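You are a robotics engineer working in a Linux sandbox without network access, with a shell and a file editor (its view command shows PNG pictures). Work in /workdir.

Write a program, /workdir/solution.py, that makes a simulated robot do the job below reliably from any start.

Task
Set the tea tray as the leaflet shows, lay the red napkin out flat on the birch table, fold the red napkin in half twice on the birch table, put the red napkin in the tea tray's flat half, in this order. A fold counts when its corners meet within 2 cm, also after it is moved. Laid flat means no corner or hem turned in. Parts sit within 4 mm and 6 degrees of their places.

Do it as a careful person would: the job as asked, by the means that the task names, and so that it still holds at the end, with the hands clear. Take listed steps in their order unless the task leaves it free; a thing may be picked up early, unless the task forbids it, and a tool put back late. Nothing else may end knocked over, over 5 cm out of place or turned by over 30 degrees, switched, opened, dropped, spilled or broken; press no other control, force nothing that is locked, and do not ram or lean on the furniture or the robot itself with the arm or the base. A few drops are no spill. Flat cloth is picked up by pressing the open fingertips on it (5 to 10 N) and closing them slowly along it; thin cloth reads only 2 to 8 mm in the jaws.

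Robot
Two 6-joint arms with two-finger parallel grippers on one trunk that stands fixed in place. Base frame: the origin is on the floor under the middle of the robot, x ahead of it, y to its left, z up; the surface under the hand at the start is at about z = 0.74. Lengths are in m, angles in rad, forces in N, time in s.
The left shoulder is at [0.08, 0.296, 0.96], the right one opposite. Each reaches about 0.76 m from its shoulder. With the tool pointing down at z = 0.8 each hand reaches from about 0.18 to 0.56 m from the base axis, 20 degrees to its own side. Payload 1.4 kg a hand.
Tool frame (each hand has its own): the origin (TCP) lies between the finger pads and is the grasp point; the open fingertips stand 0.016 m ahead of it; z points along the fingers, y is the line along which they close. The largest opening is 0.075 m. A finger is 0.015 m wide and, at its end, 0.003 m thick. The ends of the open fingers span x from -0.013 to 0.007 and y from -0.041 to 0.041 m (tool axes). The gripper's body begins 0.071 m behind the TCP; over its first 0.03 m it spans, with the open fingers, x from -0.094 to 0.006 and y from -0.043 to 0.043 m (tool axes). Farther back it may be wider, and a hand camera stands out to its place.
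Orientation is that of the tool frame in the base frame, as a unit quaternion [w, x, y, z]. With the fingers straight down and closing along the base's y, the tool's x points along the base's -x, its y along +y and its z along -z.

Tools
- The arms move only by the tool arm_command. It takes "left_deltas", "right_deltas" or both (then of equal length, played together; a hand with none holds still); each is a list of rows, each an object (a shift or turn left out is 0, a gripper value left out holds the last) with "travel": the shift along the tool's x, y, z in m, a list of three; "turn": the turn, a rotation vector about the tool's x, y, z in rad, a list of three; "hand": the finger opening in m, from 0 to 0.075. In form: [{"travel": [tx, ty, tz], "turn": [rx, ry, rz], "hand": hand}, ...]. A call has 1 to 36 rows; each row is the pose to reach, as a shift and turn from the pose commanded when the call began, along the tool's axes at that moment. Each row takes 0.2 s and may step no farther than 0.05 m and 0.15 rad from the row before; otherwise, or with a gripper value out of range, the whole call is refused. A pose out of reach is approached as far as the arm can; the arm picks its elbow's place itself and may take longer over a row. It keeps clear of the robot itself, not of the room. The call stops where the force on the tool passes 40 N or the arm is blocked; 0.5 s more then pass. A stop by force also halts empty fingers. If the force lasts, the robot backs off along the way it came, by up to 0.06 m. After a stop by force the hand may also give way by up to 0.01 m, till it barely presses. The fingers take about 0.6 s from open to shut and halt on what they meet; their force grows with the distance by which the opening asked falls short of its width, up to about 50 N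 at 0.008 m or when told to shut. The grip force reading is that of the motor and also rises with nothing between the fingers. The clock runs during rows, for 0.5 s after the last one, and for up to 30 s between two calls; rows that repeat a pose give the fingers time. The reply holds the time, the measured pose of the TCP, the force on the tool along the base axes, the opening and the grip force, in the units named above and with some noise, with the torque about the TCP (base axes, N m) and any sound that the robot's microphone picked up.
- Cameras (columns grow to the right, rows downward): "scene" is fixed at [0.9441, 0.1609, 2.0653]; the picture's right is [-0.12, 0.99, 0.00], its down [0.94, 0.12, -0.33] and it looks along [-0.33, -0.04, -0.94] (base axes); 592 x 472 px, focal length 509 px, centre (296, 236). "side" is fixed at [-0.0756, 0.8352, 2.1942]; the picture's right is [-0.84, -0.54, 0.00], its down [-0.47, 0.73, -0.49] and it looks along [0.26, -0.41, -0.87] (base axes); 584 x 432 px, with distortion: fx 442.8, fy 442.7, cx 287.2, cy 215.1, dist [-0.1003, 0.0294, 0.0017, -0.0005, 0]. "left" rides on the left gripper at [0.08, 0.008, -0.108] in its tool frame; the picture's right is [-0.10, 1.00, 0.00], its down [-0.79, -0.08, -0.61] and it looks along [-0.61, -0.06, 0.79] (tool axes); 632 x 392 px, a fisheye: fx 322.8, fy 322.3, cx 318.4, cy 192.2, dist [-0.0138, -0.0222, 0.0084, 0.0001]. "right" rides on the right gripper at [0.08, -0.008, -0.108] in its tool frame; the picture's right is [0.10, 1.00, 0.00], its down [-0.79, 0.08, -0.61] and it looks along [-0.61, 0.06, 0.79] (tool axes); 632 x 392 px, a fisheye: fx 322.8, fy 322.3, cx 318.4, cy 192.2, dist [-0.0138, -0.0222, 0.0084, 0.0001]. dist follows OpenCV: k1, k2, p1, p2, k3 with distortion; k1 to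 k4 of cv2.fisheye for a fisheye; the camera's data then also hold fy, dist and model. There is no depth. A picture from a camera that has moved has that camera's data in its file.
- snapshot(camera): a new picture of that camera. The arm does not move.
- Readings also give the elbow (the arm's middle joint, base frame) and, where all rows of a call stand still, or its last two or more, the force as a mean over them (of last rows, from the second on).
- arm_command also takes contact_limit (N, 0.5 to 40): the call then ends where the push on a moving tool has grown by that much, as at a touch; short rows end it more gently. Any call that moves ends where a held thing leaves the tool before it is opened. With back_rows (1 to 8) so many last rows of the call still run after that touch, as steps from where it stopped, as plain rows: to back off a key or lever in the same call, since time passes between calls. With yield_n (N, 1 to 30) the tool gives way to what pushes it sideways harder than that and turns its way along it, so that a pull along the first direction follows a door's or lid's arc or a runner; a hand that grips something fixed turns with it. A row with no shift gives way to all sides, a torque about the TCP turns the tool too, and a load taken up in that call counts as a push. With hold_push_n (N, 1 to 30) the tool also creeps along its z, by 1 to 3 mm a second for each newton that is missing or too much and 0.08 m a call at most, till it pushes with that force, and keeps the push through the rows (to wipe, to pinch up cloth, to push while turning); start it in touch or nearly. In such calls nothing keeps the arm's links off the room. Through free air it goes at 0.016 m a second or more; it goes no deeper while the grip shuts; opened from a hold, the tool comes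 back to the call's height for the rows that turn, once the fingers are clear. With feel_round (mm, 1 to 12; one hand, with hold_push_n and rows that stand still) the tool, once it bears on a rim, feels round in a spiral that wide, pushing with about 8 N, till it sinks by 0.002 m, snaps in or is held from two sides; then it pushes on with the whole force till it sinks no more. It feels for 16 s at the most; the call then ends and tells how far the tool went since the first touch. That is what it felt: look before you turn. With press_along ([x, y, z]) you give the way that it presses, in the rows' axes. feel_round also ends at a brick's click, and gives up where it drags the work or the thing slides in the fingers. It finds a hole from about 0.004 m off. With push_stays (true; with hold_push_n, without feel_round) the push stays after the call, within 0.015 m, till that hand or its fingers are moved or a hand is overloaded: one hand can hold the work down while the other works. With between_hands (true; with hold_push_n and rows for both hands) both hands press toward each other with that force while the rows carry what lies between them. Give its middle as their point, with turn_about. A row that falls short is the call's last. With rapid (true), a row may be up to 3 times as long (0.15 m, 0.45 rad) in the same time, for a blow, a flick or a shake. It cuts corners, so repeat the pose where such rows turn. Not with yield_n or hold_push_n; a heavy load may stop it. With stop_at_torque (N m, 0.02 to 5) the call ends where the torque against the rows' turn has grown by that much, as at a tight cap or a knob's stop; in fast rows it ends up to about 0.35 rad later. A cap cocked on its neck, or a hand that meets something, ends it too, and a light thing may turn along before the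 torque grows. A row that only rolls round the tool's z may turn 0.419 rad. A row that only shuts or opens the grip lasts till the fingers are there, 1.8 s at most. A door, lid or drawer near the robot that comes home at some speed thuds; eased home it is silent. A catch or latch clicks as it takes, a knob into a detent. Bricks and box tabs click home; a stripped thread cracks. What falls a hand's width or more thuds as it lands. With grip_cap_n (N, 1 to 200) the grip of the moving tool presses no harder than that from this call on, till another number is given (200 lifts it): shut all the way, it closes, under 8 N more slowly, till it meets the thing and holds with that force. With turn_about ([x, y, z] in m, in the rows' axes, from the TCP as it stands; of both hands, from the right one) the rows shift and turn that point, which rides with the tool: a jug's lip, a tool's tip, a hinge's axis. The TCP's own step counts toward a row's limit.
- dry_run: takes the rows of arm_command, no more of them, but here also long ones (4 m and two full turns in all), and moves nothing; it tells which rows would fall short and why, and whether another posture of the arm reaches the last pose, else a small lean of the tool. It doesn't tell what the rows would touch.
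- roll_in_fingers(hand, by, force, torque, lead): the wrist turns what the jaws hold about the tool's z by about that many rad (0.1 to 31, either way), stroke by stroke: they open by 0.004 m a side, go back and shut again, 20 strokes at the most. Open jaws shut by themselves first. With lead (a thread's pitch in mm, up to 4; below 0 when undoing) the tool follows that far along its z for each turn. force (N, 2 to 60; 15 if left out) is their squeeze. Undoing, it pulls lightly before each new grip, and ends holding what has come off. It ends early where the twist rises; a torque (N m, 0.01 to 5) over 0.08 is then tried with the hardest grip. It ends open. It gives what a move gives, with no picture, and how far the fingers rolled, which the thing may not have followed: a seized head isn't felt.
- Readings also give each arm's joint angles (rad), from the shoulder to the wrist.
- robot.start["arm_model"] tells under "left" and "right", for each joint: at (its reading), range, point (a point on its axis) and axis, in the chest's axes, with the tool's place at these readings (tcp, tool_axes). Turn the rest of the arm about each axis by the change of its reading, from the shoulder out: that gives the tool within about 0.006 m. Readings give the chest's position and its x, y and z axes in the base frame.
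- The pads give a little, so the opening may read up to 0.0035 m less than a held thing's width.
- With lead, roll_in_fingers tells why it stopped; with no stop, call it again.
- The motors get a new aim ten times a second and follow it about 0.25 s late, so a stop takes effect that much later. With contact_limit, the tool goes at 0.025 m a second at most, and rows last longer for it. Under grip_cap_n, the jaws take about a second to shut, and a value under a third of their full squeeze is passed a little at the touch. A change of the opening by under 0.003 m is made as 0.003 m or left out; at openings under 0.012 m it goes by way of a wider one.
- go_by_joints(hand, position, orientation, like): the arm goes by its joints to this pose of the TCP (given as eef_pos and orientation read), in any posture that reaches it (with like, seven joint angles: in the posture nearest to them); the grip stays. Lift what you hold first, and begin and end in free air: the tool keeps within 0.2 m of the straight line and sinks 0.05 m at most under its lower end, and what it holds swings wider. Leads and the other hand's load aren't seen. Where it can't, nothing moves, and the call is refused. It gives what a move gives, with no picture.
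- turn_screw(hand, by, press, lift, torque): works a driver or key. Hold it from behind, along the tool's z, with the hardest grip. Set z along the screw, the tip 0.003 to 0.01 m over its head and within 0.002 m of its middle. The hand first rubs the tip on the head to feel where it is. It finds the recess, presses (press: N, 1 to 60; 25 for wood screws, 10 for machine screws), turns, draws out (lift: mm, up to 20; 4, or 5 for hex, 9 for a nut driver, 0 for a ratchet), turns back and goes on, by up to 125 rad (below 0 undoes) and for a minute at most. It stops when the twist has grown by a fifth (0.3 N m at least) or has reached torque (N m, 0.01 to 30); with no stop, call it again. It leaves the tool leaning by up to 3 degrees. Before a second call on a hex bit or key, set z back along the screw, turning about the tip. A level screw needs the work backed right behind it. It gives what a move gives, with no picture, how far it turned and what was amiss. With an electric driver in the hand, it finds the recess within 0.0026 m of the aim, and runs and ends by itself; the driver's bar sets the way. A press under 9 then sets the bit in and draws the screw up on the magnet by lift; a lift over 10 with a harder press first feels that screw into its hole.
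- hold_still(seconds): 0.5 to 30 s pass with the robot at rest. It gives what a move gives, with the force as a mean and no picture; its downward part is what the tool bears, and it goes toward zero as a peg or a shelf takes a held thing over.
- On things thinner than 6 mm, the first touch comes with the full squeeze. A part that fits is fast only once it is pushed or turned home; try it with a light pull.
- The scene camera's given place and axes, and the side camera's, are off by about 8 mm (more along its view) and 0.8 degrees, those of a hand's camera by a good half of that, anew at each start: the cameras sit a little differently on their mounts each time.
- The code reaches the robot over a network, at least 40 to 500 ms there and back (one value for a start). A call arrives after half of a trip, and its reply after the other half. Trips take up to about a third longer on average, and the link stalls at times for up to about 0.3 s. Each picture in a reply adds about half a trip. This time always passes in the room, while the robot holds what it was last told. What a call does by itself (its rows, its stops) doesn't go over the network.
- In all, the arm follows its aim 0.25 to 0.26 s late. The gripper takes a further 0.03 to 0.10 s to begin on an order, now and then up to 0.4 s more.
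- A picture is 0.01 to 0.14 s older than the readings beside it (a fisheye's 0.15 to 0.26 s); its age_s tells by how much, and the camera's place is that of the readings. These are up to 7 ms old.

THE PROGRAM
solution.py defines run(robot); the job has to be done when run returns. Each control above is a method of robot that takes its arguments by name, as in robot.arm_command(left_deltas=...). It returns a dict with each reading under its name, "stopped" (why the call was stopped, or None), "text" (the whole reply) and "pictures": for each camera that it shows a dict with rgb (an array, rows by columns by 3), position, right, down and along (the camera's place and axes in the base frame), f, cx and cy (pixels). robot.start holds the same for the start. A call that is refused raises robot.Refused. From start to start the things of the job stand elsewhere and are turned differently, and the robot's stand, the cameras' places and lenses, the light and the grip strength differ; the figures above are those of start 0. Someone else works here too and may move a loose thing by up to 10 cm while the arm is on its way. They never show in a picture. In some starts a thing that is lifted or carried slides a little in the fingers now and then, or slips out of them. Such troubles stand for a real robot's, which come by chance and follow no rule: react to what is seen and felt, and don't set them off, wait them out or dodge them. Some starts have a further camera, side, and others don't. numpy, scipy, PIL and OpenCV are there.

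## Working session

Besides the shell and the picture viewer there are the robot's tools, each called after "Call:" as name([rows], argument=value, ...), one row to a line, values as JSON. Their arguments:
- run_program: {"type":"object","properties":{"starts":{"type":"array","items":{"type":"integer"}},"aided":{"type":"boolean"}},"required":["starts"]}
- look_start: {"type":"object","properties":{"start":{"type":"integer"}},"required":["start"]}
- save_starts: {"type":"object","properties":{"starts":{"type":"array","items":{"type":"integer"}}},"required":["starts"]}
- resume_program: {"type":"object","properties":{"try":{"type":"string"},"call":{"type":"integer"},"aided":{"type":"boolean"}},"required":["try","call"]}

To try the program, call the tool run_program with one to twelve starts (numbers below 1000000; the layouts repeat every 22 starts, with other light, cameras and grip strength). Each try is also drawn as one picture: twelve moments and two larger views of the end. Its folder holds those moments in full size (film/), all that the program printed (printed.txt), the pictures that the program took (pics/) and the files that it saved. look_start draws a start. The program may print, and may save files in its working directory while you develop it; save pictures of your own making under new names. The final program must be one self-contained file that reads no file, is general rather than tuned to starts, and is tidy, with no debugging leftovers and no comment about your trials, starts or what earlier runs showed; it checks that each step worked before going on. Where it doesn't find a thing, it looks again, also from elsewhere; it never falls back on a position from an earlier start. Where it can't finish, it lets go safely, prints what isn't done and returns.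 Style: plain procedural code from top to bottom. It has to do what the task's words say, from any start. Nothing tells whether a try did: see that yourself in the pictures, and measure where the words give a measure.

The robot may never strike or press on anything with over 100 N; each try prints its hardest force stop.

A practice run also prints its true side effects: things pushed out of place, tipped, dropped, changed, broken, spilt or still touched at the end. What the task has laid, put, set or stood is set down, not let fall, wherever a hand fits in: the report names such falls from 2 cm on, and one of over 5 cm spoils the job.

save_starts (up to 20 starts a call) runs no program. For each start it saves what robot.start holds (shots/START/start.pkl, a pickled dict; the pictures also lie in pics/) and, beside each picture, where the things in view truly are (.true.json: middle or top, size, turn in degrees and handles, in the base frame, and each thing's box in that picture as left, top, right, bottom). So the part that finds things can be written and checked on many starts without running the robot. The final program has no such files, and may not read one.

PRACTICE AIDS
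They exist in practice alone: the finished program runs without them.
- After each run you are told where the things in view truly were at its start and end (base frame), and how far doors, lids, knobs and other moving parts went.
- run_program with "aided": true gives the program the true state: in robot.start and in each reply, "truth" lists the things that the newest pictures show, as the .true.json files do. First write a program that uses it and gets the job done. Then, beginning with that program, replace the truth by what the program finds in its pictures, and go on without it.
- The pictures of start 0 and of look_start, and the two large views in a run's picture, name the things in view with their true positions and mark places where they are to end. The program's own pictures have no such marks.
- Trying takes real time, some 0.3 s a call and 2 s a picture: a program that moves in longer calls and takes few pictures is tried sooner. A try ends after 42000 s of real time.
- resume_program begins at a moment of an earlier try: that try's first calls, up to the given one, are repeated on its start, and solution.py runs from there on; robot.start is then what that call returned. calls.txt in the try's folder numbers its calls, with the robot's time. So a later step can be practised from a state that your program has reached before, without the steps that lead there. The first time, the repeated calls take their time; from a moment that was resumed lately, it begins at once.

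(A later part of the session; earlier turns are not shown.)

```bash
cd /workdir && cat src/e_cloth.py exp/cx.py exp/c8.py exp/c9.py exp/c10.py
```

```text
# ---------------------------------------------------------------- seeing the napkin

CELL = 0.002                               # of the map on which the napkin is drawn, and between points of its outline
SIDE = 0.305                               # of the napkin


def map_axes(w):
    table = w["places"]["table"]
    return table[0] + np.arange(-0.48, 0.3, CELL), table[1] + np.arange(-0.68, 0.4, CELL)


def red_map(w, view, level=0.002):
    """A map of the table from a picture: 1 where it shows the napkin, -1 where something else, 0 where nothing."""
    tint = top_view(view, tints(w, view), *map_axes(w), level)
    shows = top_view(view, view["free"], *map_axes(w), level) > 0.99
    return shows * np.where((tint[..., 0] > 0.27) & (tint[..., 1] > -0.08), 1, -1).astype(np.float32)


def smoothed(ring_of_points, reach):
    weights = np.hanning(2 * reach + 3)[1:-1]
    return sum(np.roll(ring_of_points, by - reach, 0) * weight for by, weight in enumerate(weights / weights.sum()))


def napkin_outline(w, red):
    """Evenly spaced points round the largest red patch of a map, anticlockwise."""
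    patches = cv2.morphologyEx(np.uint8(red > 0), cv2.MORPH_OPEN, np.ones((2, 2), np.uint8), anchor=(0, 0))
    patches = np.roll(patches, (1, 1), (0, 1))
    cells = max(cv2.findContours(patches, cv2.RETR_EXTERNAL, cv2.CHAIN_APPROX_NONE)[0], key=cv2.contourArea)[:, 0]
    xs, ys = map_axes(w)
    points = smoothed(np.c_[xs[cells[:, 1]], ys[cells[:, 0]]], 2)
    along = np.r_[0, np.cumsum(np.linalg.norm(np.diff(points, axis=0), axis=1))]
    return np.transpose([np.interp(np.arange(0, along[-1], CELL), along, values) for values in points.T])


def cross(a, b):
    return a[..., 0] * b[..., 1] - a[..., 1] * b[..., 0]


def bearing(v):
    return np.arctan2(v[..., 1], v[..., 0])


def toward(angle):
    return np.stack([np.cos(angle), np.sin(angle)], -1)


def wrapped(angle, period=2 * np.pi):
    return (angle + period / 2) % period - period / 2


def area_of(outline):
    return cross(outline, np.roll(outline, -1, 0)).sum() / 2


def corner_marks(outline):
    """How much each point of an outline looks like a corner of the napkin (0 to 1), and the way inward from it."""
    marks = 1
    for reach, angle, leeway in ((7, 100, 30), (14, 95, 28), (24, 92, 30)):
        ahead, behind = (unit(np.roll(outline, by, 0) - outline) for by in (-reach, reach))
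        inside = (bearing(behind) - bearing(ahead)) % (2 * np.pi)
        marks = marks / (1 + ((inside / DEG - angle) / leeway) ** 2)
    return marks, bearing(ahead) + inside / 2


def likely_corners(outline):
    """The indices of an outline's most corner-like points."""
    marks = corner_marks(outline)[0]
    return np.flatnonzero((marks >= np.max([np.roll(marks, by) for by in range(-12, 13)], 0)) & (marks > 0.02))


def likely_hems(outline):
    """Pairs of likely corners with a whole hem between them, anticlockwise, as (mark, first, second); the best first."""
    marks, hems = corner_marks(outline)[0], []
    for first in likely_corners(outline):
        for second in likely_corners(outline):
            hem = np.roll(outline, -first, 0)[:(second - first) % len(outline) + 1]
            length, span = len(hem) * CELL, np.linalg.norm(hem[-1] - hem[0])
            if 0.55 * SIDE < length < 1.15 * SIDE:
                notches = np.maximum(-wrapped(np.diff(bearing(np.diff(hem[::8], axis=0)))), 0).sum()
                doubt = ((length - 0.97 * SIDE) / 0.08) ** 2 + ((length - span) / 0.1) ** 2 + (notches / 0.7) ** 2
                hems.append((np.sqrt(marks[first] * marks[second]) / (1 + doubt), first, second))
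    return sorted(hems, reverse=True)


def see_napkin(w):
    """The map of the napkin and its outline, seen with the hands out of the way."""
    park(w)
    red = red_map(w, take(w, w["fixed"][0]))
    return red, napkin_outline(w, red)

def tcorners(w):
    T=w['robot'].truth; tb=T['birch table']['top']
    G=on_table(w['places']['table'])@inverse(on_table(np.r_[tb[:2],0]))
    return apply(G,T['red napkin']['own_corners'])
def shot(w,tag,cams=('scene',)):
    remember(w)
    for c in cams: take(w,c)
    t=w['robot'].truth['red napkin']; c=np.array(t['own_corners'])
    print('SHOT',len(w['robot'].log)-len(cams),tag,'t',round(w['robot'].t),'open',t['lies_open'],'top',round((t['top_z']-.74)*1000),'sides',np.round(np.linalg.norm(c-np.roll(c,-1,0),axis=1)*1000),'diag',np.round(np.linalg.norm(c[:2]-c[2:],axis=1)*1000),'z',np.round((c[:,2]-.74)*1000),'w',opening(w,'left'),opening(w,'right'))
def span(w): return np.linalg.norm(apply(hand_pose(w,'left'),UP*TIP)-apply(hand_pose(w,'right'),UP*TIP))
def describe(routes):
    return {h[0]:[tuple(int(x) for x in np.round([(bearing(r[i][:2,1])-np.pi/2)/DEG,np.arccos(-r[i][2,2])/DEG])) for i in (0,-1)] for h,r in routes.items()}
LAY=[(.1,0,.05),(.4,.1,.17),(.7,.2,.26),(1,.3,.29),(1,.225,.21),(1,.15,.135),(1,.075,.065),(1,0,.008)]
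def lay_choices(w,hem_dir,inset,taut):
    out=[]
    for du,dv,yaw in grid((.02,.02),(.02,.02),(20*DEG,10*DEG)):
        F=on_table(w['places']['table'])@pose((-.4+.18+du,-.27+dv,0),rot((0,0,yaw)))
        c=apply(F,box_corners((-.15,.15),(-.15,.15),(0,))); l=apply(inverse(on_table(w['places']['table'])),c)
        free=min(l[:,0].min()+.4,-.085-l[:,1].max())
        if free<0.005: continue
        e={h:apply(F,(-.15+inset[0],s*(.15-inset[1]+taut),0))[:2] for h,s in (('left',1),('right',-1))}
        out.append((-.3*abs(yaw)-2*max(0,.02-free),e,wrapped(bearing(F[:2,1])-np.pi-hem_dir),F[:2,0]))
    return out
def tips(w,f): return np.array([apply(f(w,h),UP*TIP) for h in HANDS])
def pull_taut(w,lag=.014,most=6):
    settle(w); out=[]
    for _ in range(most):
        t=tips(w,aim); d=unit(t[0]-t[1])
        move_hands(w,{h:[shifted(aim(w,h),s*.007*d)] for h,s in (('left',1),('right',-1))},speed=.05,rest=3)
        a,b=(np.linalg.norm(np.subtract(*tips(w,f))) for f in (aim,hand_pose)); out.append((round(a*1000),round(b*1000)))
        if a-b>lag: break
    print('  taut',out); return a
def spread(w,h,e1,e2,extra=.008,force=4):
    c=unit(aim(w,h)[:2,1]); s=(PINCH/2*abs(c@e1)+extra)*e1+(PINCH/2*abs(c@e2)+extra)*e2
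    press(w,h,np.linspace(0,PINCH,5),force,s)
def lay_hem(w,red,spots,closings,inset,strict,lag=.014,force=7,shake=False,width=PINCH,tag='hang'):
    m,R=plan_carry(w,spots,closings,lay_choices(w,bearing(spots['right']-spots['left']),inset,-.01),LAY,strict)
    print('plan',round(m,2),R and describe(R))
    if not R: return False
    ok=all(pinch(w,h,R[h][0],red,force,width) for h in ('right','left'))
    if ok:
        move_hands(w,{h:R[h][1:5] for h in R},speed=.15)
        s=pull_taut(w,lag); d=unit(R['left'][-1][:3,3]-R['right'][-1][:3,3]); fw=np.cross(d,UP)
        if shake:
            for by in (-.05,.02,-.05,.02):
                P={h:aim(w,h) for h in R}; play(w,{h:[shifted(P[h],by*UP),P[h]] for h in R},rapid=True)
        shot(w,tag,('scene',))
        e=(s-np.linalg.norm(apply(R['left'][-1],UP*TIP)-apply(R['right'][-1],UP*TIP)))/2
        move_hands(w,{h:[shifted(p,k*e*d) for p in R[h][5:]] for h,k in (('left',1),('right',-1))},speed=.12,rest=1)
        print('  end span',round(span(w),3),[has_cloth(w,h) for h in R]); settle(w)
        for h,k in (('left',1),('right',-1)): spread(w,h,k*d[:2],-fw[:2])
    else:
        for h in HANDS: set_grip(w,h,PINCH)
    draw_up(w,[h for h in HANDS if aim(w,h)[2,3]<.85] or ['left']); return ok
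def stroke(w,h,red,spot,by,force=4,width=.02):
    F,m=tool_choices(w,h,spot); m=np.minimum(m,tool_choices(w,h,spot+by)[1]); t=F[m.argmax()]
    print('  stroke',h,round(m.max(),2),round(np.arccos(-t[2,2])/DEG))
    if m.max()>0 and touch_down(w,h,t,red,width):
        press(w,h,[width]*(2+int(np.linalg.norm(by)/.008)),force,by); print('  slid',np.round((hand_pose(w,h)-t)[:3,3]*1000),np.round(by*1000)); draw_up(w,[h])
def resumed(robot,path):
    w=restore(robot,path); w['reading']=robot.hold_still(seconds=.5); settle(w); return w
def hang_steps(L): return [(.1,0,.3*L),(.5,.3*L,.8*L),(1,L,L),(1,.75*L,.7*L),(1,.5*L,.45*L),(1,.25*L,.2*L),(1,0,0)]
def gaps(w):
    c=tcorners(w); return {f'{i}{j}':int(np.linalg.norm(c[i]-c[j])*1000) for i in range(4) for j in range(i)}
def mid_fold(w,red,spots,closing,choices,L,tip=45*DEG,force=7,width=PINCH,lag=.008):
    m,R=plan_carry(w,spots,{h:closing for h in spots},choices,hang_steps(L),(30,30),.008,tip)
    print('plan',round(m,2),R and describe(R))
    if not R: return False
    ok=all(pinch(w,h,R[h][0],red,force,width) for h in sorted(R,reverse=True))
    shot(w,'pinched',('scene',)+tuple(R))
    if ok:
        move_hands(w,{h:R[h][1:4] for h in R},speed=.1,rest=3); e=np.zeros(3)
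        if len(R)>1:
            d=unit(R['left'][-1][:3,3]-R['right'][-1][:3,3]); e=d*(pull_taut(w,lag)-np.linalg.norm(apply(R['left'][-1],UP*TIP)-apply(R['right'][-1],UP*TIP)))/2
        shot(w,'hang',('scene',)+tuple(R))
        move_hands(w,{h:[shifted(p,e*(1 if h=='left' else -1)) for p in R[h][4:]] for h in R},speed=.08,rest=2)
        shot(w,'laid',('scene',)+tuple(R))
    play(w,{h:[aim(w,h)]*2 for h in R},{h:.02 for h in R})
    move_hands(w,{h:[aim(w,h)@pose((0,0,-.05))] for h in R},speed=.06); settle(w)
    shot(w,'free',tuple(R)); return ok
def test_pinch(w,h,spot,closing,force=7,width=PINCH,tilt=0,slide=0,tag='try'):
    red,o=see_napkin(w)
    F,m=tool_choices(w,h,spot,closing); i=0 if m[0]>m[18] else 18; t=F[i]; c=np.r_[toward(closing),0]
    t=pose(t[:3,3],rot(np.cross(UP,c)*tilt)@t[:3,:3])
    ok=touch_down(w,h,t,red,width) and press(w,h,np.linspace(width,0,7),force,slide*c[:2]); o0=opening(w,h)
    settle(w); move(w,h,shifted(aim(w,h),.05*UP),speed=.05,rest=3)
    print('PINCH',tag,'lean',round(np.arccos(-t[2,2])/DEG),'F',force,'open',o0,opening(w,h)); shot(w,tag,(h,'scene'))
    move(w,h,shifted(aim(w,h),-.042*UP),speed=.05); press(w,h,np.linspace(0,width,5),4,-slide*c[:2]); draw_up(w,[h])
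def rect_frame(w):
    c=tcorners(w)[:,:2]; l,r=(c[0]+c[3])/2,(c[1]+c[2])/2; d=unit(l-r); fw=np.array([d[1],-d[0]])
    o=see_napkin(w)[1]; a,b=o@fw,o@d
    return lambda s,t,i=0,j=0:(np.interp(s,[0,1],[a.min(),a.max()])+i)*fw+(np.interp(t,[0,1],[b.min(),b.max()])+j)*d, bearing(fw)
def hang_steps(L,x=.05): return [(.1,0,.3*L),(.5,.3*L,.9*L),(1,L+x,L+.015),(1,.75*L+x,.72*L),(1,.5*L+x,.47*L),(1,.25*L+x,.23*L),(1,x,.01),(1,0,0)]
def arc_steps(H): return [(s,0,H*np.sin(np.pi*s)**.7) for s in (.03,.12,.25,.4,.55,.7,.82,.92)]+[(1,0,.012),(1,0,0)]
def rect_of(o):
    (cx,cy),(a,b),ang=cv2.minAreaRect(np.float32(o)); ang=wrapped((ang+(90 if b>a else 0))*DEG-np.pi/2,np.pi)+np.pi/2
    return np.array([cx,cy]),max(a,b),min(a,b),toward(ang)
def edge_fold(w,h,sign,inset=0.,H=.11,tip=45*DEG,force=7,width=PINCH,side=0):
    red,o=see_napkin(w); mid,a,b,d=rect_of(o); d=d*sign; mid=mid+side*np.array([d[1],-d[0]])*sign; print('rect',mid,a,b,d)
    m,R=plan_carry(w,{h:mid+(a/2-inset)*d},{h:bearing(d)},[(0,{h:mid-(a/2-inset-width/2)*d},0,d)],arc_steps(H),(30,30),.012,tip)
    print('plan',round(m,2),R and describe(R))
    ok=pinch(w,h,R[h][0],red,force,width); shot(w,'pinched',('scene',h))
    move(w,h,*R[h][1:5],speed=.08,rest=2); shot(w,'top',('scene',h))
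    move(w,h,*R[h][5:-1],speed=.08,rest=2); shot(w,'over',('scene',h))
    move(w,h,R[h][-1],speed=.04); set_grip(w,h,.02); move(w,h,aim(w,h)@pose((0,0,-.05)),speed=.05); settle(w); shot(w,'free',(h,))
def run_number(): return int(os.getcwd().split('/')[-1].split('_')[0])
def scrape(w,h,red,edge_pt,out,deep=.03,gap=.02,tilt=2.5*DEG,force=7,share=1.,n=7):
    """inner finger `deep` inside the edge, outer finger `gap` outside"""
    width=deep+gap; F,m=tool_choices(w,h,edge_pt+(gap-deep)/2*out,bearing(out)); t=F[0 if m[0]>m[18] else 18]; o3=np.r_[out,0]
    tp=apply(t,UP*TIP); t=pose(tp,rot(np.cross(UP,o3)*tilt))@pose(-tp)@t
    ok=touch_down(w,h,shifted(t,UP*.002),red,width) and press(w,h,np.linspace(width,0,n),force,-out*width/2*share)
    print('  scraped',ok,opening(w,h),'lean',round(np.arccos(-t[2,2])/DEG),'moved',np.round((hand_pose(w,h)-t)[:3,3]*1000)); settle(w,[h]); return ok
def moved(w,c0): print('   moved',np.round((tcorners(w)-c0)*1000).astype(int).tolist())
CAMS=('scene','left','right')
def do_fold(w,red,R,order=('right','left'),force={},lag=.008,width=PINCH,tag='fold'):
    c0=tcorners(w); T=hover(w,{h:R[h][0] for h in R},red,width)
    for h in order:
        pinch(w,h,T[h],force.get(h,7),width); shot(w,'pinch'+h[0],CAMS); moved(w,c0)
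    settle(w); move_hands(w,{h:R[h][1:2] for h in R},speed=.08,rest=2); shot(w,'up',CAMS); moved(w,c0)
    move_hands(w,{h:R[h][2:7] for h in R},speed=.1,rest=2); e=np.zeros(3)
    if lag:
        d=unit(R['left'][-1][:3,3]-R['right'][-1][:3,3]); e=d*(pull_taut(w,lag)-np.linalg.norm(apply(R['left'][-1],UP*TIP)-apply(R['right'][-1],UP*TIP)))/2
    shot(w,'hang',CAMS)
    move_hands(w,{h:[shifted(p,e*(1 if h=='left' else -1)) for p in R[h][7:]] for h in R},speed=.08,rest=2); shot(w,'laid',CAMS)
    play(w,{h:[aim(w,h)]*2 for h in R},{h:.02 for h in R})
    move_hands(w,{h:[aim(w,h)@pose((0,0,-.05))] for h in R},speed=.06); settle(w)
    see_napkin(w); shot(w,tag); print(gaps(w)); checkpoint(w,tag)
def fold1(w,offset):
    red,o=see_napkin(w); mid,ang,hv=rectangle_of(o); print(mid,ang/DEG,hv)
    lines=[crease_spots(mid+offset/2*toward(a),a,hv[1-k%2]-.018) for k in range(4) for a in [ang+k*np.pi/2] if abs(wrapped(a))<60*DEG]
    P=[(a+second_fold_mark(w,m,c),m,c) for a,m,c in fold_places(w,(SIDE/4,SIDE/2),.07) if c<-40*DEG]
    m,R=plan_fold(w,lines,P); print('plan',m,R and describe(R)); do_fold(w,red,R,tag='fold1')
def run8_(robot):
    w=resumed(robot,'/workdir/runs/017_start99/w_flat1.pkl')
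    w['parts']={'lid':pose((.361,.062,.75))} if 0 else {}
    fold1(w,[0,.01][run_number()-28])
def fold2(w,order,iH,fH,iC=.012,width=PINCH,places=None):
    red,o=see_napkin(w); mid,ang,hv=rectangle_of(o); ang=wrapped(ang,np.pi); n=toward(ang+np.pi/2); print(mid,ang/DEG,hv)
    spots={'left':mid+(hv[1]-iC)*n,'right':mid-(hv[1]-iH)*n}
    m,R=plan_fold(w,[spots],places or second_fold_places(w)); print('plan',m,R and describe(R))
    do_fold(w,red,R,order,{'right':fH},0,width,'fold2')
def run9(robot):
    w=resumed(robot,'/workdir/runs/028_start99/w_fold1.pkl')
    V=[(('left','right'),.015,7),(('left','right'),.004,7),(('right','left'),.004,7),(('right','left'),.015,22)][run_number()-30]; print('VAR',V); fold2(w,*V)
def run(robot):
    w=resumed(robot,'/workdir/runs/028_start99/w_fold1.pkl')
    kind,force,inset=V=[('sweep',11,.006),('touch',11,.006),('sweep0',11,.006)][run_number()-37]; print('VAR',V); P=second_fold_places(w)
    if kind=='sweep0': P=[p for p in P if p[4]<0]
    if kind=='touch': P=[(0,table_spot(w,.21,v),a*DEG,-1,t*DEG,lifted_to(.21)+[(1,.2,HANG),(1,.11,.11),(1,.01,.01),(1,0,0)]) for v in (-.2,-.23,-.26) for a in (0,15) for t in (10,-10)]
    fold2(w,('left','right'),inset,force,places=P)
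```

```bash
cd /workdir && cat build.py src_dev.py cs.py t31.py t32.py t33.py dv.py; cat src/c_room.py
```

```text
#!/usr/bin/env python3
import sys,glob
final='--final' in sys.argv; extra=[a for a in sys.argv[1:] if not a.startswith('--')]
s=''.join(open(f).read() for f in sorted(glob.glob('src/*.py')))
if final: s=''.join(l for l in s.splitlines(True) if not l.rstrip().endswith('#DBG')).rstrip()+'\n'
else:
    open('lib.py','w').write(s+'\ndef run(robot): pass\n'*('def run(' not in s)+open('src_dev.py').read())
    s+=''.join(open(f).read() for f in extra)+open('src_dev.py').read()
compile(s,'solution.py','exec')
if '--lib' not in sys.argv: open('solution.py','w').write(s)

# ---- dev wrapper
import pickle, sys, os, traceback, time
np.set_printoptions(precision=4,suppress=True,linewidth=170)
class Logged:
    def __init__(s,robot): s.r=robot; s.start=robot.start; s.Refused=robot.Refused; s.log=[('start',{},dict(robot.start))]; s.truth={}; s.states={}; s.note(robot.start); s.t=0
    def note(s,r):
        for t in r.get('truth') or []: s.truth[t['name']]=t
        s.t=r.get('t',getattr(s,'t',0))
    def __getattr__(s,name):
        def call(**kw):
            r=getattr(s.r,name)(**kw); s.log.append((name,kw,r)); s.note(r)
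            x=[l[:230] for l in r['text'].split('\n') if not l.startswith(('left_','right_','chest','t:','left joints allow','right joints allow','taken','stops so far','head pan'))]
            if x: print('  !!',len(s.log)-1,r.get('t'),x[0][:32]+' (contact)' if 'changed by as much as was asked' in x[0] else x)
            return r
        return call
def checkpoint(w,tag):
    pickle.dump({k:v for k,v in w.items() if k!='robot'},open(f'w_{tag}.pkl','wb')); print('CHECKPOINT',tag,'call',len(w['robot'].log)-1,'t',w['robot'].t)
def remember(w):
    if hasattr(w['robot'],'states'): w['robot'].states[len(w['robot'].log)]=pickle.dumps({k:v for k,v in w.items() if k not in('robot','reading')})
def restore(robot,path):
    w=pickle.load(open(path,'rb')); w['robot']=robot; return w
def truth(w,name):
    t=getattr(w['robot'],'truth',{}).get(name)
    return t and ((t['centre'],t['tilt']) if name in PARTS else t)
def start_number(): return int(os.getcwd().split('start')[-1].split('_')[0])
_run=run
def run(robot):
    out=sys.stdout; sys.stdout=open('dbg.txt','w',buffering=1); robot=Logged(robot)
    try: _run(robot)
    except Exception: traceback.print_exc(file=sys.stdout); print('CRASH',traceback.format_exc()[-300:],file=out)
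    finally:
        for e in robot.log:
            for p in (e[2].get('pictures') or {}).values():
                if isinstance(p.get('rgb'),np.ndarray): p['jpg']=None
        pickle.dump(robot.log,open('log.pkl','wb')); pickle.dump(robot.states,open('states.pkl','wb')); sys.stdout=out
# cs.py RUN [tags] [cams] : sheet of SHOT pictures; scene pictures are redrawn from above
from dv import *
import sys,re
def topim(w,v,res=.002,level=.002):
    tb=w['places']['table']; xs=tb[0]+np.arange(.08,-.44,-res); ys=tb[1]+np.arange(.2 if '-w' in sys.argv else -.0,-.62,-res)
    return np.clip(top_view(v,v['rgb'],xs,ys,level),0,255).astype(np.uint8).copy()
if __name__=='__main__':
    a=[x for x in sys.argv[1:] if x[0]!='-']; tags=a[1].split(',') if len(a)>1 and a[1]!='all' else None; cams=a[2].split(',') if len(a)>2 else ['scene']
    ims=[];L=[];cols=0
    for d in sorted(sum([glob.glob(f'runs/{x}*') for x in a[0].split(',')],[])):
        run=d[5:]; n=0; log=load(run)
        for l in open(d+'/dbg.txt'):
            if l.startswith('SHOT') and (tags is None or l.split()[2] in tags):
                c=int(l.split()[1]); w=state(run,c)
                while c<len(log) and log[c][0]=='snapshot':
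                    if log[c][1]['camera'] in cams:
                        v=view_at(w,log,c)
                        im=topim(w,v) if v['name']=='scene' else cv2.resize(np.uint8(255*(v['rgb'][:,120:520]/255)**.8),(310,260),interpolation=cv2.INTER_AREA) if v['name'] in HANDS else cv2.resize(np.uint8(v['rgb']),(310,260))
                        ims.append(im); L.append(f'{run[9:]} {l.split()[2]} {v["name"][0]}'); n+=1
                    c+=1
        cols=max(cols,n)
    cols=int(a[3]) if len(a)>3 else min(cols,6)
    sheet(ims,'a',cols,float(a[4]) if len(a)>4 else 1,L)
from dv import *
import sys
run=sys.argv[1]; log=load(run); T=alltruth(load(sys.argv[2]) if len(sys.argv)>2 else log)
for l in open(f'runs/{run}/dbg.txt'):
    if l.startswith('SHOT'):
        c=int(l.split()[1]); w=state(run,c); t=[x for k in range(c,c+3) if k<len(log) for x in log[k][2].get('truth') or [] if x['name']=='red napkin']
        if not t: continue
        G=on_table(w['places']['table'])@inverse(on_table(np.r_[T['birch table']['top'][:2],0])); C=apply(G,t[0]['own_corners'])
        print(l.split()[2],np.round((C-(0,0,.74))*1000).astype(int).tolist(),*[np.round((apply(hand_pose(w,h),UP*TIP)-(0,0,.74))*1000).astype(int) for h in HANDS])
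from t23 import *
def ready(s):
    w,T=true_world(s); w['parts']={}
    for n in PARTS: w['parts'][n]=goal_of(w,n)[0]
    for h,sd in (('left',1),('right',-1)): w['commanded'][h]=pose((0.22, sd * 0.46, 1.0), tool(sd * 45 * DEG, 0))
    return w,T
def options(w,h,spot,closing):
    F=np.array([fingertips(spot,closing+np.pi/2+k,l) for k in (0,np.pi) for l in np.arange(-40,50,5)*DEG]); m=pose_marks(w,h,F)
    return [(f,x,l) for f,x,l in zip(F,m,np.tile(np.arange(-40,50,5),2)) if x>.3]
if __name__=='__main__':
  for s in range(22):
    w,T=true_world(s); print(s,np.round(w['places']['table'][:2],2),end='; ')
  print()
  for s in map(int,sys.argv[1:]):
    w,T=ready(s); tb=w['places']['table']; print('layout',s,tb)
    for u in (.10,.14,.18):
      row=[]
      for phi in range(-90,90,15):   # long axis direction
        mid=tb[:2]+(-.4+u,-.28); n=toward(phi*DEG+np.pi/2); best=(-1,0,0)
        for k in (1,-1):
            A,B=options(w,'left',mid+k*.062*n,phi*DEG),options(w,'right',mid-k*.062*n,phi*DEG)
            for a in A:
                for b in B:
                    d=arms_apart(w,{'left':a[0],'right':b[0]})
                    if d>best[0]: best=(d,a[2],b[2])
        row.append(f'{phi}:{best[0]*1000:.0f}' if best[0]>-1 else f'{phi}:-')
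      print(' u',u,' '.join(row))
from t32 import *
import time
exec(open('exp/cx.py').read())
def uv(w,p): return tuple(int(x) for x in np.round((p[:2]-w['places']['table'][:2]+(.4,0))*100))
def tilt(R): return {h[0]:tuple(int(x) for x in np.round(np.arcsin(r[-1][:2,2])/DEG)) for h,r in R.items()}
for s in map(int,sys.argv[1:]):
    w,T=ready(s); tb=w['places']['table']; t=time.time()
    mid=tb[:2]+(-.4+.165-.03*(s==7),-.245)
    m,R=plan_fold(w,[crease_spots(mid,0,SIDE/2-.018)],first_fold_places(w)); t2=time.time()
    print(s,tb[:2],'fold1',round(m,2),R and describe(R),R and [uv(w,R[h][-1][:3,3]) for h in HANDS])
    if not R: continue
    e=np.array([apply(R[h][-1],UP*TIP)[:2] for h in HANDS]); c=bearing(e[0]-e[1])-np.pi/2; mid=e.mean(0)+(SIDE/4-BITE)*toward(c)
    m,R=plan_fold(w,[crease_spots(mid,c+np.pi/2,SIDE/4-.012)],second_fold_places(w))
    print('   across',round(c/DEG),'fold2',round(m,2),R and describe(R),R and tilt(R),R and [uv(w,R[h][i][:3,3]) for i in (0,-1) for h in HANDS],np.round(np.diff([t,t2,time.time()]),1))
import pickle,cv2,numpy as np,glob,json
from lib import *
from tl import sheet
np.set_printoptions(precision=4,suppress=True,linewidth=170)
def load(run): return pickle.load(open(glob.glob(f'runs/{run}/log.pkl')[0],'rb'))
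def world(run,tag):
    return pickle.load(open(f'runs/{run}/w_{tag}.pkl','rb'))
class One:
    def __init__(s,r): s.r=r; s.log=[]
    def snapshot(s,camera): return s.r
def view_at(w,log,i):
    j=max(k for k in range(i) if 'left_eef_pos' in log[k][2])
    w['reading']=log[j][2]; w['robot']=One(log[i][2])
    v=take(w,log[i][1]['camera']); v['call']=i; v['truth']={t['name']:t for t in log[i][2].get('truth') or []}
    return v
def views(w,log,names=None):
    return [view_at(w,log,i) for i,e in enumerate(log) if e[0]=='snapshot' and (names is None or e[1]['camera'] in names)]
def draw(view,outline,good=None,scale=2,camera=None,im=None,color=None):
    if im is None: im=cv2.resize(np.clip(view['rgb'],0,255).astype(np.uint8),None,fx=scale,fy=scale,interpolation=cv2.INTER_CUBIC)
    px=project(view,outline[:,:3],camera)
    for k,p in enumerate(px):
        if abs(p).max()<3000:
            c=color or ((0,255,0) if good is None or good[k] else (255,0,255))
            cv2.circle(im,tuple(np.round(((p+.5)*scale-.5)*16).astype(int)),16,c,-1,cv2.LINE_AA,4)
    return im
def alltruth(log):
    T={}
    for e in log:
        for t in e[2].get('truth') or []: T.setdefault(t['name'],t)
    return T
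import io,contextlib
def quiet(f,*a,**k):
    o=io.StringIO()
    with contextlib.redirect_stdout(o): r=f(*a,**k)
    return r,o.getvalue()
_L={}
def state(run,c):
    if run not in _L: _L[run]=load(run),pickle.load(open(f'runs/{run}/states.pkl','rb'))
    log,S=_L[run]; w=pickle.loads(S[c]); j=max(k for k in range(c) if 'left_eef_pos' in log[k][2]); w['reading']=log[j][2]; w['robot']=One(log[c][2])
    w['robot'].truth={t['name']:t for t in log[c][2].get('truth') or []}
    return w
def calls(run):
    if run not in _L: _L[run]=load(run),pickle.load(open(f'runs/{run}/states.pkl','rb'))
    return sorted(_L[run][1])
def overlay(w,v,name,frame=None,size=200,scale=2):
    f=w['parts'][name] if frame is None else frame
    o=part_outline(name,f,v['pose'][:3,3]); o=o[~hidden(o[:,:3],v['pose'][:3,3],drums_of({name:f}))]
    vv=dict(v,rgb=255*(v['rgb']/255)**.7); im=draw(vv,o,scale=scale,color=(255,0,255))
    c=project(v,apply(f,UP*height(name)/2))
    return cv2.getRectSubPix(im,(int(size*scale),int(size*scale)),tuple(float(a) for a in c*scale))

# ---------------------------------------------------------------- table, drying board and tray

TABLE = np.array([0.4, 0.6])             # half sizes
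BOARD = np.array([0.039, 0.2495])
TRAY = np.array([0.1094, 0.1854])
BOARD_TOP = 0.008
TRAY_FLOOR, TRAY_INSERT, TRAY_RIM = 0.005, 0.0143, 0.021
TRAY_INSIDE = np.array([0.104, 0.1798])
INSERT_EDGE = 0.0266                       # the flat half lies to the right of this line
RECESSES = {"mint tea tin": (0.0525, 0.1408, 0.0254), "sugar pot": (0.0524, 0.0613, 0.0224),
            "tea cup": (-0.0521, 0.1048, 0.0294)}
FURNITURE = ("table", "board", "tray")


def box_outline(half, height, eye, step, counts, inset):
    """The silhouette of a flat box: its foot on the sides that face the eye, its top on the others."""
    edges = []
    for axis in (0, 1):
        for side in (-1, 1):
            outward, along = side * np.eye(3)[axis], np.eye(3)[1 - axis] * (half[1 - axis] - inset)
            middle = outward * half[axis] + UP * (0 if side * eye[axis] > half[axis] else height)
            edges.append(edge(middle - along, middle + along, outward, step, counts[axis]))
    return np.vstack(edges)


def furniture_outline(name, eye):
    """The outline of the table, board or tray in its own frame, for an eye given in that frame."""
    if name == "table":
        return box_outline(TABLE, 0, eye, -BRIGHTER, (50, 30), 0.02)
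    if name == "board":
        return box_outline(BOARD, BOARD_TOP, eye, (0.3, 0.0, -1.0), (36, 8), 0.008)
    edges = [ring((x, y, TRAY_INSERT), radius, BRIGHTER) for x, y, radius in RECESSES.values()]
    edges.append(edge((-0.09, INSERT_EDGE, TRAY_INSERT), (0.09, INSERT_EDGE, TRAY_INSERT), (0, 1, 0), BRIGHTER))
    for side in (-1, 1):
        x, z = side * TRAY_INSIDE[0], TRAY_RIM if side * eye[0] > TRAY_INSIDE[0] else TRAY_INSERT
        edges.append(edge((x, 0.035, z), (x, 0.165, z), (-side, 0, 0), BRIGHTER, 16))
    y, z = TRAY_INSIDE[1], TRAY_RIM if eye[1] > TRAY_INSIDE[1] else TRAY_INSERT
    edges.append(edge((-0.09, y, z), (0.09, y, z), (0, -1, 0), BRIGHTER, 16))
    return np.vstack(edges + [box_outline(TRAY, TRAY_RIM, eye, BRIGHTER, (24, 14), 0.015)])


def room_outline(places, camera, names=FURNITURE):
    frames = {name: on_table(places[name]) for name in names}
    return np.vstack([placed(frame, furniture_outline(name, apply(inverse(frame), camera[:3, 3])))
                      for name, frame in frames.items()])


def search_furniture(view, name, around, ranges, blur):
    """The best place (x, y, yaw) of the table, board or tray in a picture, among those round a given one."""
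    best = (-np.inf, None)
    shifts = grid(*ranges[:2])
    for (yaw,) in grid(ranges[2]):
        place = np.add(around, (0, 0, yaw))
        outline = room_outline({name: place}, view["pose"], [name])[::2]
        scores = match_scores(view, outline, outline[:, :3] + np.c_[shifts, 0 * shifts[:, 0]][:, None], blur)
        if scores.max() > best[0]:
            best = (scores.max(), place + np.r_[shifts[scores.argmax()], 0])
    return best[1]


def fit_furniture(view, name, place):
    """Refine the place of the table, board or tray in one picture; also tells how well it fits."""
    def model(x):
        return view["pose"], room_outline({name: x}, view["pose"], [name]), []

    place, _, found = fit(place, np.array([0.02, 0.02, 0.1]), [(view, range(3), model)], (5, 4, 3, 2, 2))
    return place, agreement(found)[0]


def find_furniture(w, view, name):
    """Look for the table, board or tray anywhere before the robot."""
    if name == "table":
        around, ranges = (0.65, 0.0, 0), ((0.3, 0.012), (0.4, 0.012), (9 * DEG, 1.5 * DEG))
    else:
        around = w["places"]["table"] + (-0.15, 0, 0)
        ranges = ((0.24, 0.008), (0.4, 0.008), (36 * DEG if name == "tray" else 12 * DEG, 3 * DEG))
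    place = search_furniture(view, name, around, ranges, 2.0)
    place = search_furniture(view, name, place, ((0.012, 0.003), (0.012, 0.003), (3 * DEG, DEG)), 1.0)
    return fit_furniture(view, name, place)


# ---------------------------------------------------------------- calibration

def finger_outline(width):
    """The fingertips as their own camera sees them, in the tool frame."""
    back = np.linspace(0.05, 1, 14)
    z, edges = TIP - 0.036 * back, []
    for side in (-1, 1):
        outer = np.c_[0.007 + 0 * z, side * (width / 2 + 0.0014 + 0.0046 * back + 0.0027 * back ** 2), z]
        inner = np.c_[-0.0056 - 0.0262 * back, side * width / 2 + 0 * z, z]
        end = np.array([0.0047, side * (width / 2 + 0.001), TIP])
        edges += [outline_of(outer, unit(np.gradient(outer, axis=0)), (0, side, 0), BRIGHTER),
                  outline_of(inner, unit(np.gradient(inner, axis=0)), (0, -side, 0), BRIGHTER),
                  edge(end - (0, 0.0004, 0), end + (0, 0.0004, 0), (0.8, 0, 0.6), BRIGHTER, 4)]
    return np.vstack(edges)


def finger_view(w, hand, views):
    """The mean of a hand's pictures, in which only its fingers stay sharp; sets the camera's seat by them."""
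    view = dict(views[0], rgb=np.mean([v["rgb"] for v in views], 0), free=np.ones_like(views[0]["free"]), blurred={})
    outline, mount = finger_outline(view["openings"][hand]), w["mounts"][hand]
    shifts = grid((0.012, 0.001), (0.012, 0.001), (0.018, 0.002))
    scores = match_scores(view, outline, outline[:, :3] - (shifts @ mount[:3, :3].T)[:, None], 1.5, mount)
    w["errors"][hand][15:] = np.r_[shifts[scores.argmax()], 0, 0, 0]
    return view


def rough_turn(w, view):
    """The turn of a hand camera about its own place that best lays the room's outline on the picture."""
    camera = view["pose"]
    for limit, step, blur in ((9 * DEG, 1.5 * DEG, 5.0), (1.5 * DEG, 0.5 * DEG, 2.0)):
        outline = room_outline(w["places"], camera)[::2]
        turns = Rotation.from_rotvec(grid((limit, step), (limit, step), (limit, step))).as_matrix()
        candidates = (outline[:, :3] - camera[:3, 3]) @ turns + camera[:3, 3]
        best = turns[match_scores(view, outline, candidates, blur, camera).argmax()]
        camera = pose(camera[:3, 3], best @ camera[:3, :3])
    return camera


def adjust(w, views, fingers, reaches):
    """Fit the arms' and cameras' errors and the furniture's places to all pictures at once."""
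    blocks = {name: (w["places"][name], w["places"][name], np.array([0.05, 0.05, 0.1])) for name in FURNITURE}
    for name, errors in w["errors"].items():
        sigma = ARM_SIGMA if name in HANDS else np.r_[0.008, 0.008, 0.016, [0.014] * 3]
        blocks[name] = (errors, 0 * errors, sigma)
    ends = np.cumsum([len(block[0]) for block in blocks.values()])
    where = {name: np.arange(end - len(blocks[name][0]), end) for name, end in zip(blocks, ends)}

    def room_model(view):
        def model(x):
            camera = camera_pose(w, view, x[where[view["name"]]])
            return camera, room_outline({name: x[where[name]] for name in FURNITURE}, camera), []
        return view, np.r_[np.arange(9), where[view["name"]]], model

    def finger_model(view):
        hand = view["name"]
        outline = np.tile(finger_outline(view["openings"][hand]), (3, 1))
        return view, where[hand][15:], lambda x: (w["mounts"][hand] @ small_motion(x[where[hand][15:]]), outline, [])

    x, expected, sigma = (np.concatenate(part) for part in zip(*blocks.values()))
    models = [room_model(view) for view in views] + [finger_model(view) for view in fingers]
    x, _, found = fit(x, sigma, models, reaches, expected)
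    w["places"].update({name: x[where[name]] for name in FURNITURE})
    w["errors"].update({name: x[where[name]] for name in w["errors"]})
    for view in views:
        view["pose"] = camera_pose(w, view, w["errors"][view["name"]])
        view["free"] = free_area(w, view)
    return found


def first_errors(w, hand, views):
    """Start an arm's errors from the camera poses that its pictures suggest one by one."""
    seen = []
    for view in views:
        view["free"] = free_area(w, view)
        start = rough_turn(w, view)

        def model(x):
            return start @ small_motion(x), room_outline(w["places"], start), []

        x, covariance, found = fit(np.zeros(6), np.r_[[0.02] * 3, [0.05] * 3], [(view, range(6), model)],
                                   (12, 9, 7, 5, 4, 3, 2))
        if agreement(found)[0] > 0.45:
            seen.append((view, start @ small_motion(x), np.sqrt(np.diag(covariance)) + np.r_[[0.005] * 3, [0.01] * 3]))
    free = np.arange(15)

    def misfit(x):
        errors = np.r_[x, w["errors"][hand][15:]]
        gaps = [(inverse(camera) @ camera_pose(w, view, errors), sigma) for view, camera, sigma in seen]
        return np.concatenate([x / ARM_SIGMA[free]] + [np.r_[gap[:3, 3], rotvec(gap[:3, :3])] / s for gap, s in gaps])

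    w["errors"][hand][free] = least_squares(misfit, np.zeros(15), x_scale=ARM_SIGMA[free], loss="soft_l1").x


def table_tint(w, views):
    """The colour that one camera gives the table top."""
    spots = grid((0.36, 0.02), (0.56, 0.02), (0, 1))
    spots = apply(on_table(w["places"]["table"]), spots[spots[:, 0] < 0])
    seen = [(view, project(view, spots)) for view in views]
    colours = [sample(view["rgb"], pixels)[sample(view["free"], pixels) > 0.99] for view, pixels in seen]
    return np.median(chroma(np.vstack(colours)), 0).astype(np.float32)


def reachable_look(w, hand, position, azimuth, lean):
    """A pose to look from: the one asked for, leaned farther out and drawn in as the arm needs."""
    position = np.array(position, float)
    for _ in range(12):
        for extra in (0, 5 * DEG, 10 * DEG, 15 * DEG):
            target = pose(position, tool(azimuth, lean + extra))
            if joint_room(w, hand, target) > 0.08:
                return target
        position[:2] -= 0.02 * unit(position[:2] - w["arms"][hand]["base"][:2])
    return target


def park(w, hands=HANDS):
    """Take hands up and out to their own sides."""
    rests = {hand: pose((0.22, side * 0.46, 1.0), tool(side * 45 * DEG, 0)) for hand, side in zip(HANDS, (1, -1))}
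    for _ in range(3):
        routes = {hand: high_route(w, hand, rests[hand], 0.92) for hand in hands}
        if move_hands(w, routes, grips={hand: OPEN for hand in hands}, rest=1):
            break


def calibration_poses(w):
    board, tray, table = (w["places"][name] for name in ("board", "tray", "table"))
    near, right = table[0] - TABLE[0], table[1] - TABLE[1]
    looks = {"left": [(board[0] - 0.065, board[1] + 0.17, 0.96, 15, -10), (board[0] - 0.065, board[1], 0.97, 0, -10),
                      (board[0] - 0.065, board[1] - 0.19, 0.96, -15, -10), (near + 0.15, board[1] - 0.25, 0.92, -60, 15),
                      (tray[0] - 0.08, tray[1] - 0.06, 0.9, 30, 10), (tray[0] - 0.02, tray[1] + 0.12, 0.88, 15, 30),
                      (tray[0] - 0.08, tray[1] + 0.22, 0.92, -35, 10)],
             "right": [(near + 0.1, board[1] - 0.35, 0.95, 60, 0), (near + 0.2, board[1] - 0.36, 0.89, 70, 25),
                       (near + 0.1, board[1] - 0.42, 0.92, 15, -10), (near + 0.04, right + 0.16, 0.95, -40, -15),
                       (near + 0.2, right + 0.25, 0.9, 80, 15), (near + 0.03, right + 0.25, 0.98, 30, -10)]}
    return {hand: [reachable_look(w, hand, look[:3], look[3] * DEG, look[4] * DEG) for look in looks[hand]]
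            for hand in HANDS}


def calibrate(w):
    """Find the furniture, and learn from it how the cameras and the arms differ from their readings."""
    park(w)
    for _ in range(3):
        fixed = [take(w, name) for name in w["fixed"]]
        w["places"] = {}
        for name in FURNITURE:
            w["places"][name], share = find_furniture(w, fixed[0], name)
            print(name, w["places"][name], share)  #DBG
        views, fingers = {}, []
        for hand, targets in calibration_poses(w).items():
            views[hand] = []
            for target in targets:
                move(w, hand, target, grip=OPEN, rest=2)
                views[hand].append(take(w, hand))
            park(w, [hand])
            fingers.append(finger_view(w, hand, views[hand]))
            first_errors(w, hand, views[hand])
        everything = fixed[:1] + views["left"] + views["right"]
        for view in everything:
            view["pose"] = camera_pose(w, view, w["errors"][view["name"]])
        found = adjust(w, everything, fingers, (12, 9, 7, 5, 4, 3, 2, 2))
        shares = [agreement([one])[0] for one in found]
        print("calibration", np.round(shares, 2), w["places"], w["errors"])  #DBG
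        if np.mean(shares) > 0.6 and min(shares[-2:]) > 0.5:
            views[fixed[0]["name"]] = fixed[:1]
            w["table tint"] = {name: table_tint(w, views[name]) for name in views}
            return views["left"][:3] + fixed[:1]
    raise RuntimeError("the table, the drying board and the tray could not be made out")
```

```bash
cd /workdir && python3 cs.py 035,039 hang,laid,fold2 scene,left,right 6 0.8 && sed -n 1,140p src/d_parts.py
```

```text
# ---------------------------------------------------------------- seeing the parts
# A part is a stack of drums (radius, foot, top) on its own z axis. "bore" is the radius of its opening; "grip" is
# the radius by which it is held and how low the fingertips may go; "step" is the colour step at its silhouette;
# "tint" is its colour beside the table's, with the leeway.

GREEN, TEAL = (-0.55, -0.12, 0.45, 0.24), (-0.8, 0.2, 0.55, 0.2)
BAMBOO, WHITE = (0.17, -0.18, 0.13, 0.17), (-0.1, 0.2, 0.11, 0.16)
PARTS = {
    "mint tea tin": {"drums": [(0.0244, 0.0005, 0.06)], "grip": (0.0244, 0.028), "tint": GREEN},
    "sugar pot": {"drums": [(0.021, 0.0015, 0.044)], "bore": 0.018, "grip": (0.021, 0.02), "tint": WHITE},
    "sugar pot lid": {"drums": [(0.0165, 0.0015, 0.008), (0.0215, 0.008, 0.018)], "grip": (0.0215, 0.008),
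                      "tint": BAMBOO, "on": "sugar pot", "sinks": 0.0075},
    "tea cup": {"drums": [(0.028, 0.002, 0.072)], "bore": 0.025, "grip": (0.028, 0.036), "tint": TEAL},
    "tea infuser": {"drums": [(0.0235, 0.0015, 0.042), (0.029, 0.042, 0.054)], "bore": 0.022, "grip": (0.029, 0.042),
                    "tint": WHITE, "on": "tea cup", "sinks": 0.043},
    "cup lid": {"drums": [(0.0212, 0.0015, 0.007), (0.029, 0.007, 0.0115), (0.009, 0.019, 0.03)], "grip": (0.009, 0.019),
                "tint": TEAL, "on": "tea infuser", "sinks": 0.007},
}
PLAINEST_FIRST = ("mint tea tin", "tea cup", "cup lid", "sugar pot lid", "tea infuser", "sugar pot")


def height(name):
    return PARTS[name]["drums"][-1][2]


def widest(name):
    """Radius and top of a part's widest drum."""
    radius, _, top = max(PARTS[name]["drums"])
    return radius, top


def part_outline(name, frame, eye):
    """A part's rims and sides, for the part at pose `frame`; some of them lie behind the part itself."""
    part, edges = PARTS[name], []
    x, y, _ = apply(inverse(frame), eye)
    for radius, foot, top in part["drums"]:
        count = 16 if radius < 0.01 else 40
        edges += [ring(UP * top, radius, ANY, count), ring(UP * foot, radius, ANY, count)]
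        for side in (-1, 1):
            angle = np.arctan2(y, x) + side * np.arccos(min(1.0, radius / (np.hypot(x, y) + 1e-9)))
            outward = np.array([np.cos(angle), np.sin(angle), 0])
            edges.append(edge(radius * outward + UP * (foot + 0.002), radius * outward + UP * (top - 0.002), outward,
                              ANY, int((top - foot) / 0.003) + 1))
    if "bore" in part:
        edges.append(ring(UP * height(name), part["bore"], BRIGHTER))
    return placed(frame, np.vstack(edges))


def drums_of(frames):
    return [(frame,) + drum for name, frame in frames.items() for drum in PARTS[name]["drums"]]


def insert_drums(tray):
    """The tray's insert, as far as it hides what stands in its recesses."""
    return [(on_table(tray) @ pose((x, y, 0)), radius + 0.003, 0, TRAY_INSERT) for x, y, radius in RECESSES.values()]


def at_each(frames, points):
    """The same points of a thing, for each of many poses of it."""
    return points @ frames[:, :3, :3].swapaxes(1, 2) + frames[:, None, :3, 3]


def resting_poses(w, name, spots):
    """The poses in which a part can rest with its foot over these spots: upright, or leaning off the board."""
    board, foot = on_table(w["places"]["board"]), PARTS[name]["drums"][0][0] - 0.0015
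    spots = np.c_[spots, np.full(len(spots), TABLE_Z)]
    local = apply(inverse(board), spots)[:, :2]
    beyond = np.abs(local) - BOARD
    inside = beyond.max(1) <= 0
    outward = np.where(inside[:, None], beyond == beyond.max(1, keepdims=True), np.maximum(beyond, 0))
    off = np.where(inside, beyond.max(1), np.linalg.norm(outward, axis=1))
    downhill = np.cross(UP, unit(outward * np.sign(local)) @ board[:3, :2].T)
    lean = np.arctan(BOARD_TOP / np.maximum(off + 0.95 * foot, 0.01))
    tray = apply(inverse(on_table(w["places"]["tray"])), spots)[:, :2]
    level = np.where(np.all(np.abs(tray) < TRAY, 1), np.where(tray[:, 1] > INSERT_EDGE, TRAY_INSERT, TRAY_FLOOR),
                     np.where(off < 0.003, BOARD_TOP, 0))
    frames = np.tile(np.eye(4), (2, len(spots), 1, 1))
    frames[1, :, :3, :3] = Rotation.from_rotvec(downhill * lean[:, None]).as_matrix()
    frames[:, :, :3, 3] = spots + np.array([level, foot * np.sin(lean)])[:, :, None] * UP
    return frames[np.array([(off < 0.003) | (off > foot - 0.003), (off > -0.01) & (off < foot + 0.002)])]


def tint_share(w, view, name, frames):
    """For each pose of a part: how much of its picture has its colour, and how much of it shows."""
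    radius, top = widest(name)
    foot = max(PARTS[name]["drums"])[1]
    body = np.vstack([0.75 * radius * spokes(6) + UP * z for z in (top, 0.5 * (foot + top), 0.8 * foot + 0.2 * top)])
    pixels = project(view, at_each(frames, body))
    tint, shows = PARTS[name]["tint"], sample(view["free"], pixels)
    gaps = (sample(tints(w, view), pixels) - tint[:2]) / tint[2:]
    return np.mean(shows / (1 + np.sum(gaps ** 2, -1) ** 3), 1), shows.mean(1)


def outline_scores(view, name, frames, drums):
    """For each pose of a part: how well its outline fits a picture."""
    eye, scores = view["pose"][:3, 3], np.zeros(len(frames))
    rays = frames[:, :3, 3] - eye
    groups = np.unique(np.round(np.c_[unit(rays) / 0.15, frames[:, :2, 2] / 0.1]), axis=0, return_inverse=True)[1].ravel()
    maps = edge_maps(view, 3.5)
    for group in range(groups.max() + 1):
        members = np.flatnonzero(groups == group)
        middle = frames[members[len(members) // 2]]
        outline = part_outline(name, middle, eye)
        outline = outline[~hidden(outline[:, :3], eye, drums + drums_of({name: middle}))]
        normals = in_picture(view, view["pose"], outline)[1]
        ways = np.round(np.arctan2(normals[:, 1], normals[:, 0]) * 12 / np.pi).astype(int) % 12
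        pixels = np.round(project(view, at_each(frames[members], apply(inverse(middle), outline[:, :3])))).astype(int)
        pixels = np.clip(pixels, 0, np.array(maps.shape[:0:-1]) - 1)
        scores[members] = maps[ways, pixels[..., 1], pixels[..., 0]].sum(1)
    return scores


def nudged(frame, x):
    return frame @ small_motion(np.r_[x, 0])


def other_drums(w, name):
    return drums_of({other: frame for other, frame in w["parts"].items() if other != name}) + insert_drums(w["places"]["tray"])


def fit_part(w, name, views, start, sigma):
    """Refine a part's pose; also tells how well it fits (0 to 1)."""
    drums = other_drums(w, name)

    def model_for(view):
        def model(x):
            frame = nudged(start, x)
            return view["pose"], part_outline(name, frame, view["pose"][:3, 3]), drums + drums_of({name: frame})
        return view, range(5), model

    x, _, found = fit(np.zeros(5), np.array(sigma), [model_for(view) for view in views], (4, 3, 2, 2))
    return nudged(start, x), agreement(found)[0]


def best_pose(w, name, views, frames, sigma=None, expected=None):
    """The pose near one of `frames` in which a part best fits the pictures, and how well it does (0 to 1)."""
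    share, shows = np.sum([tint_share(w, view, name, frames) for view in views], 0)
    share = share / np.maximum(shows, 0.4 * len(views))
```

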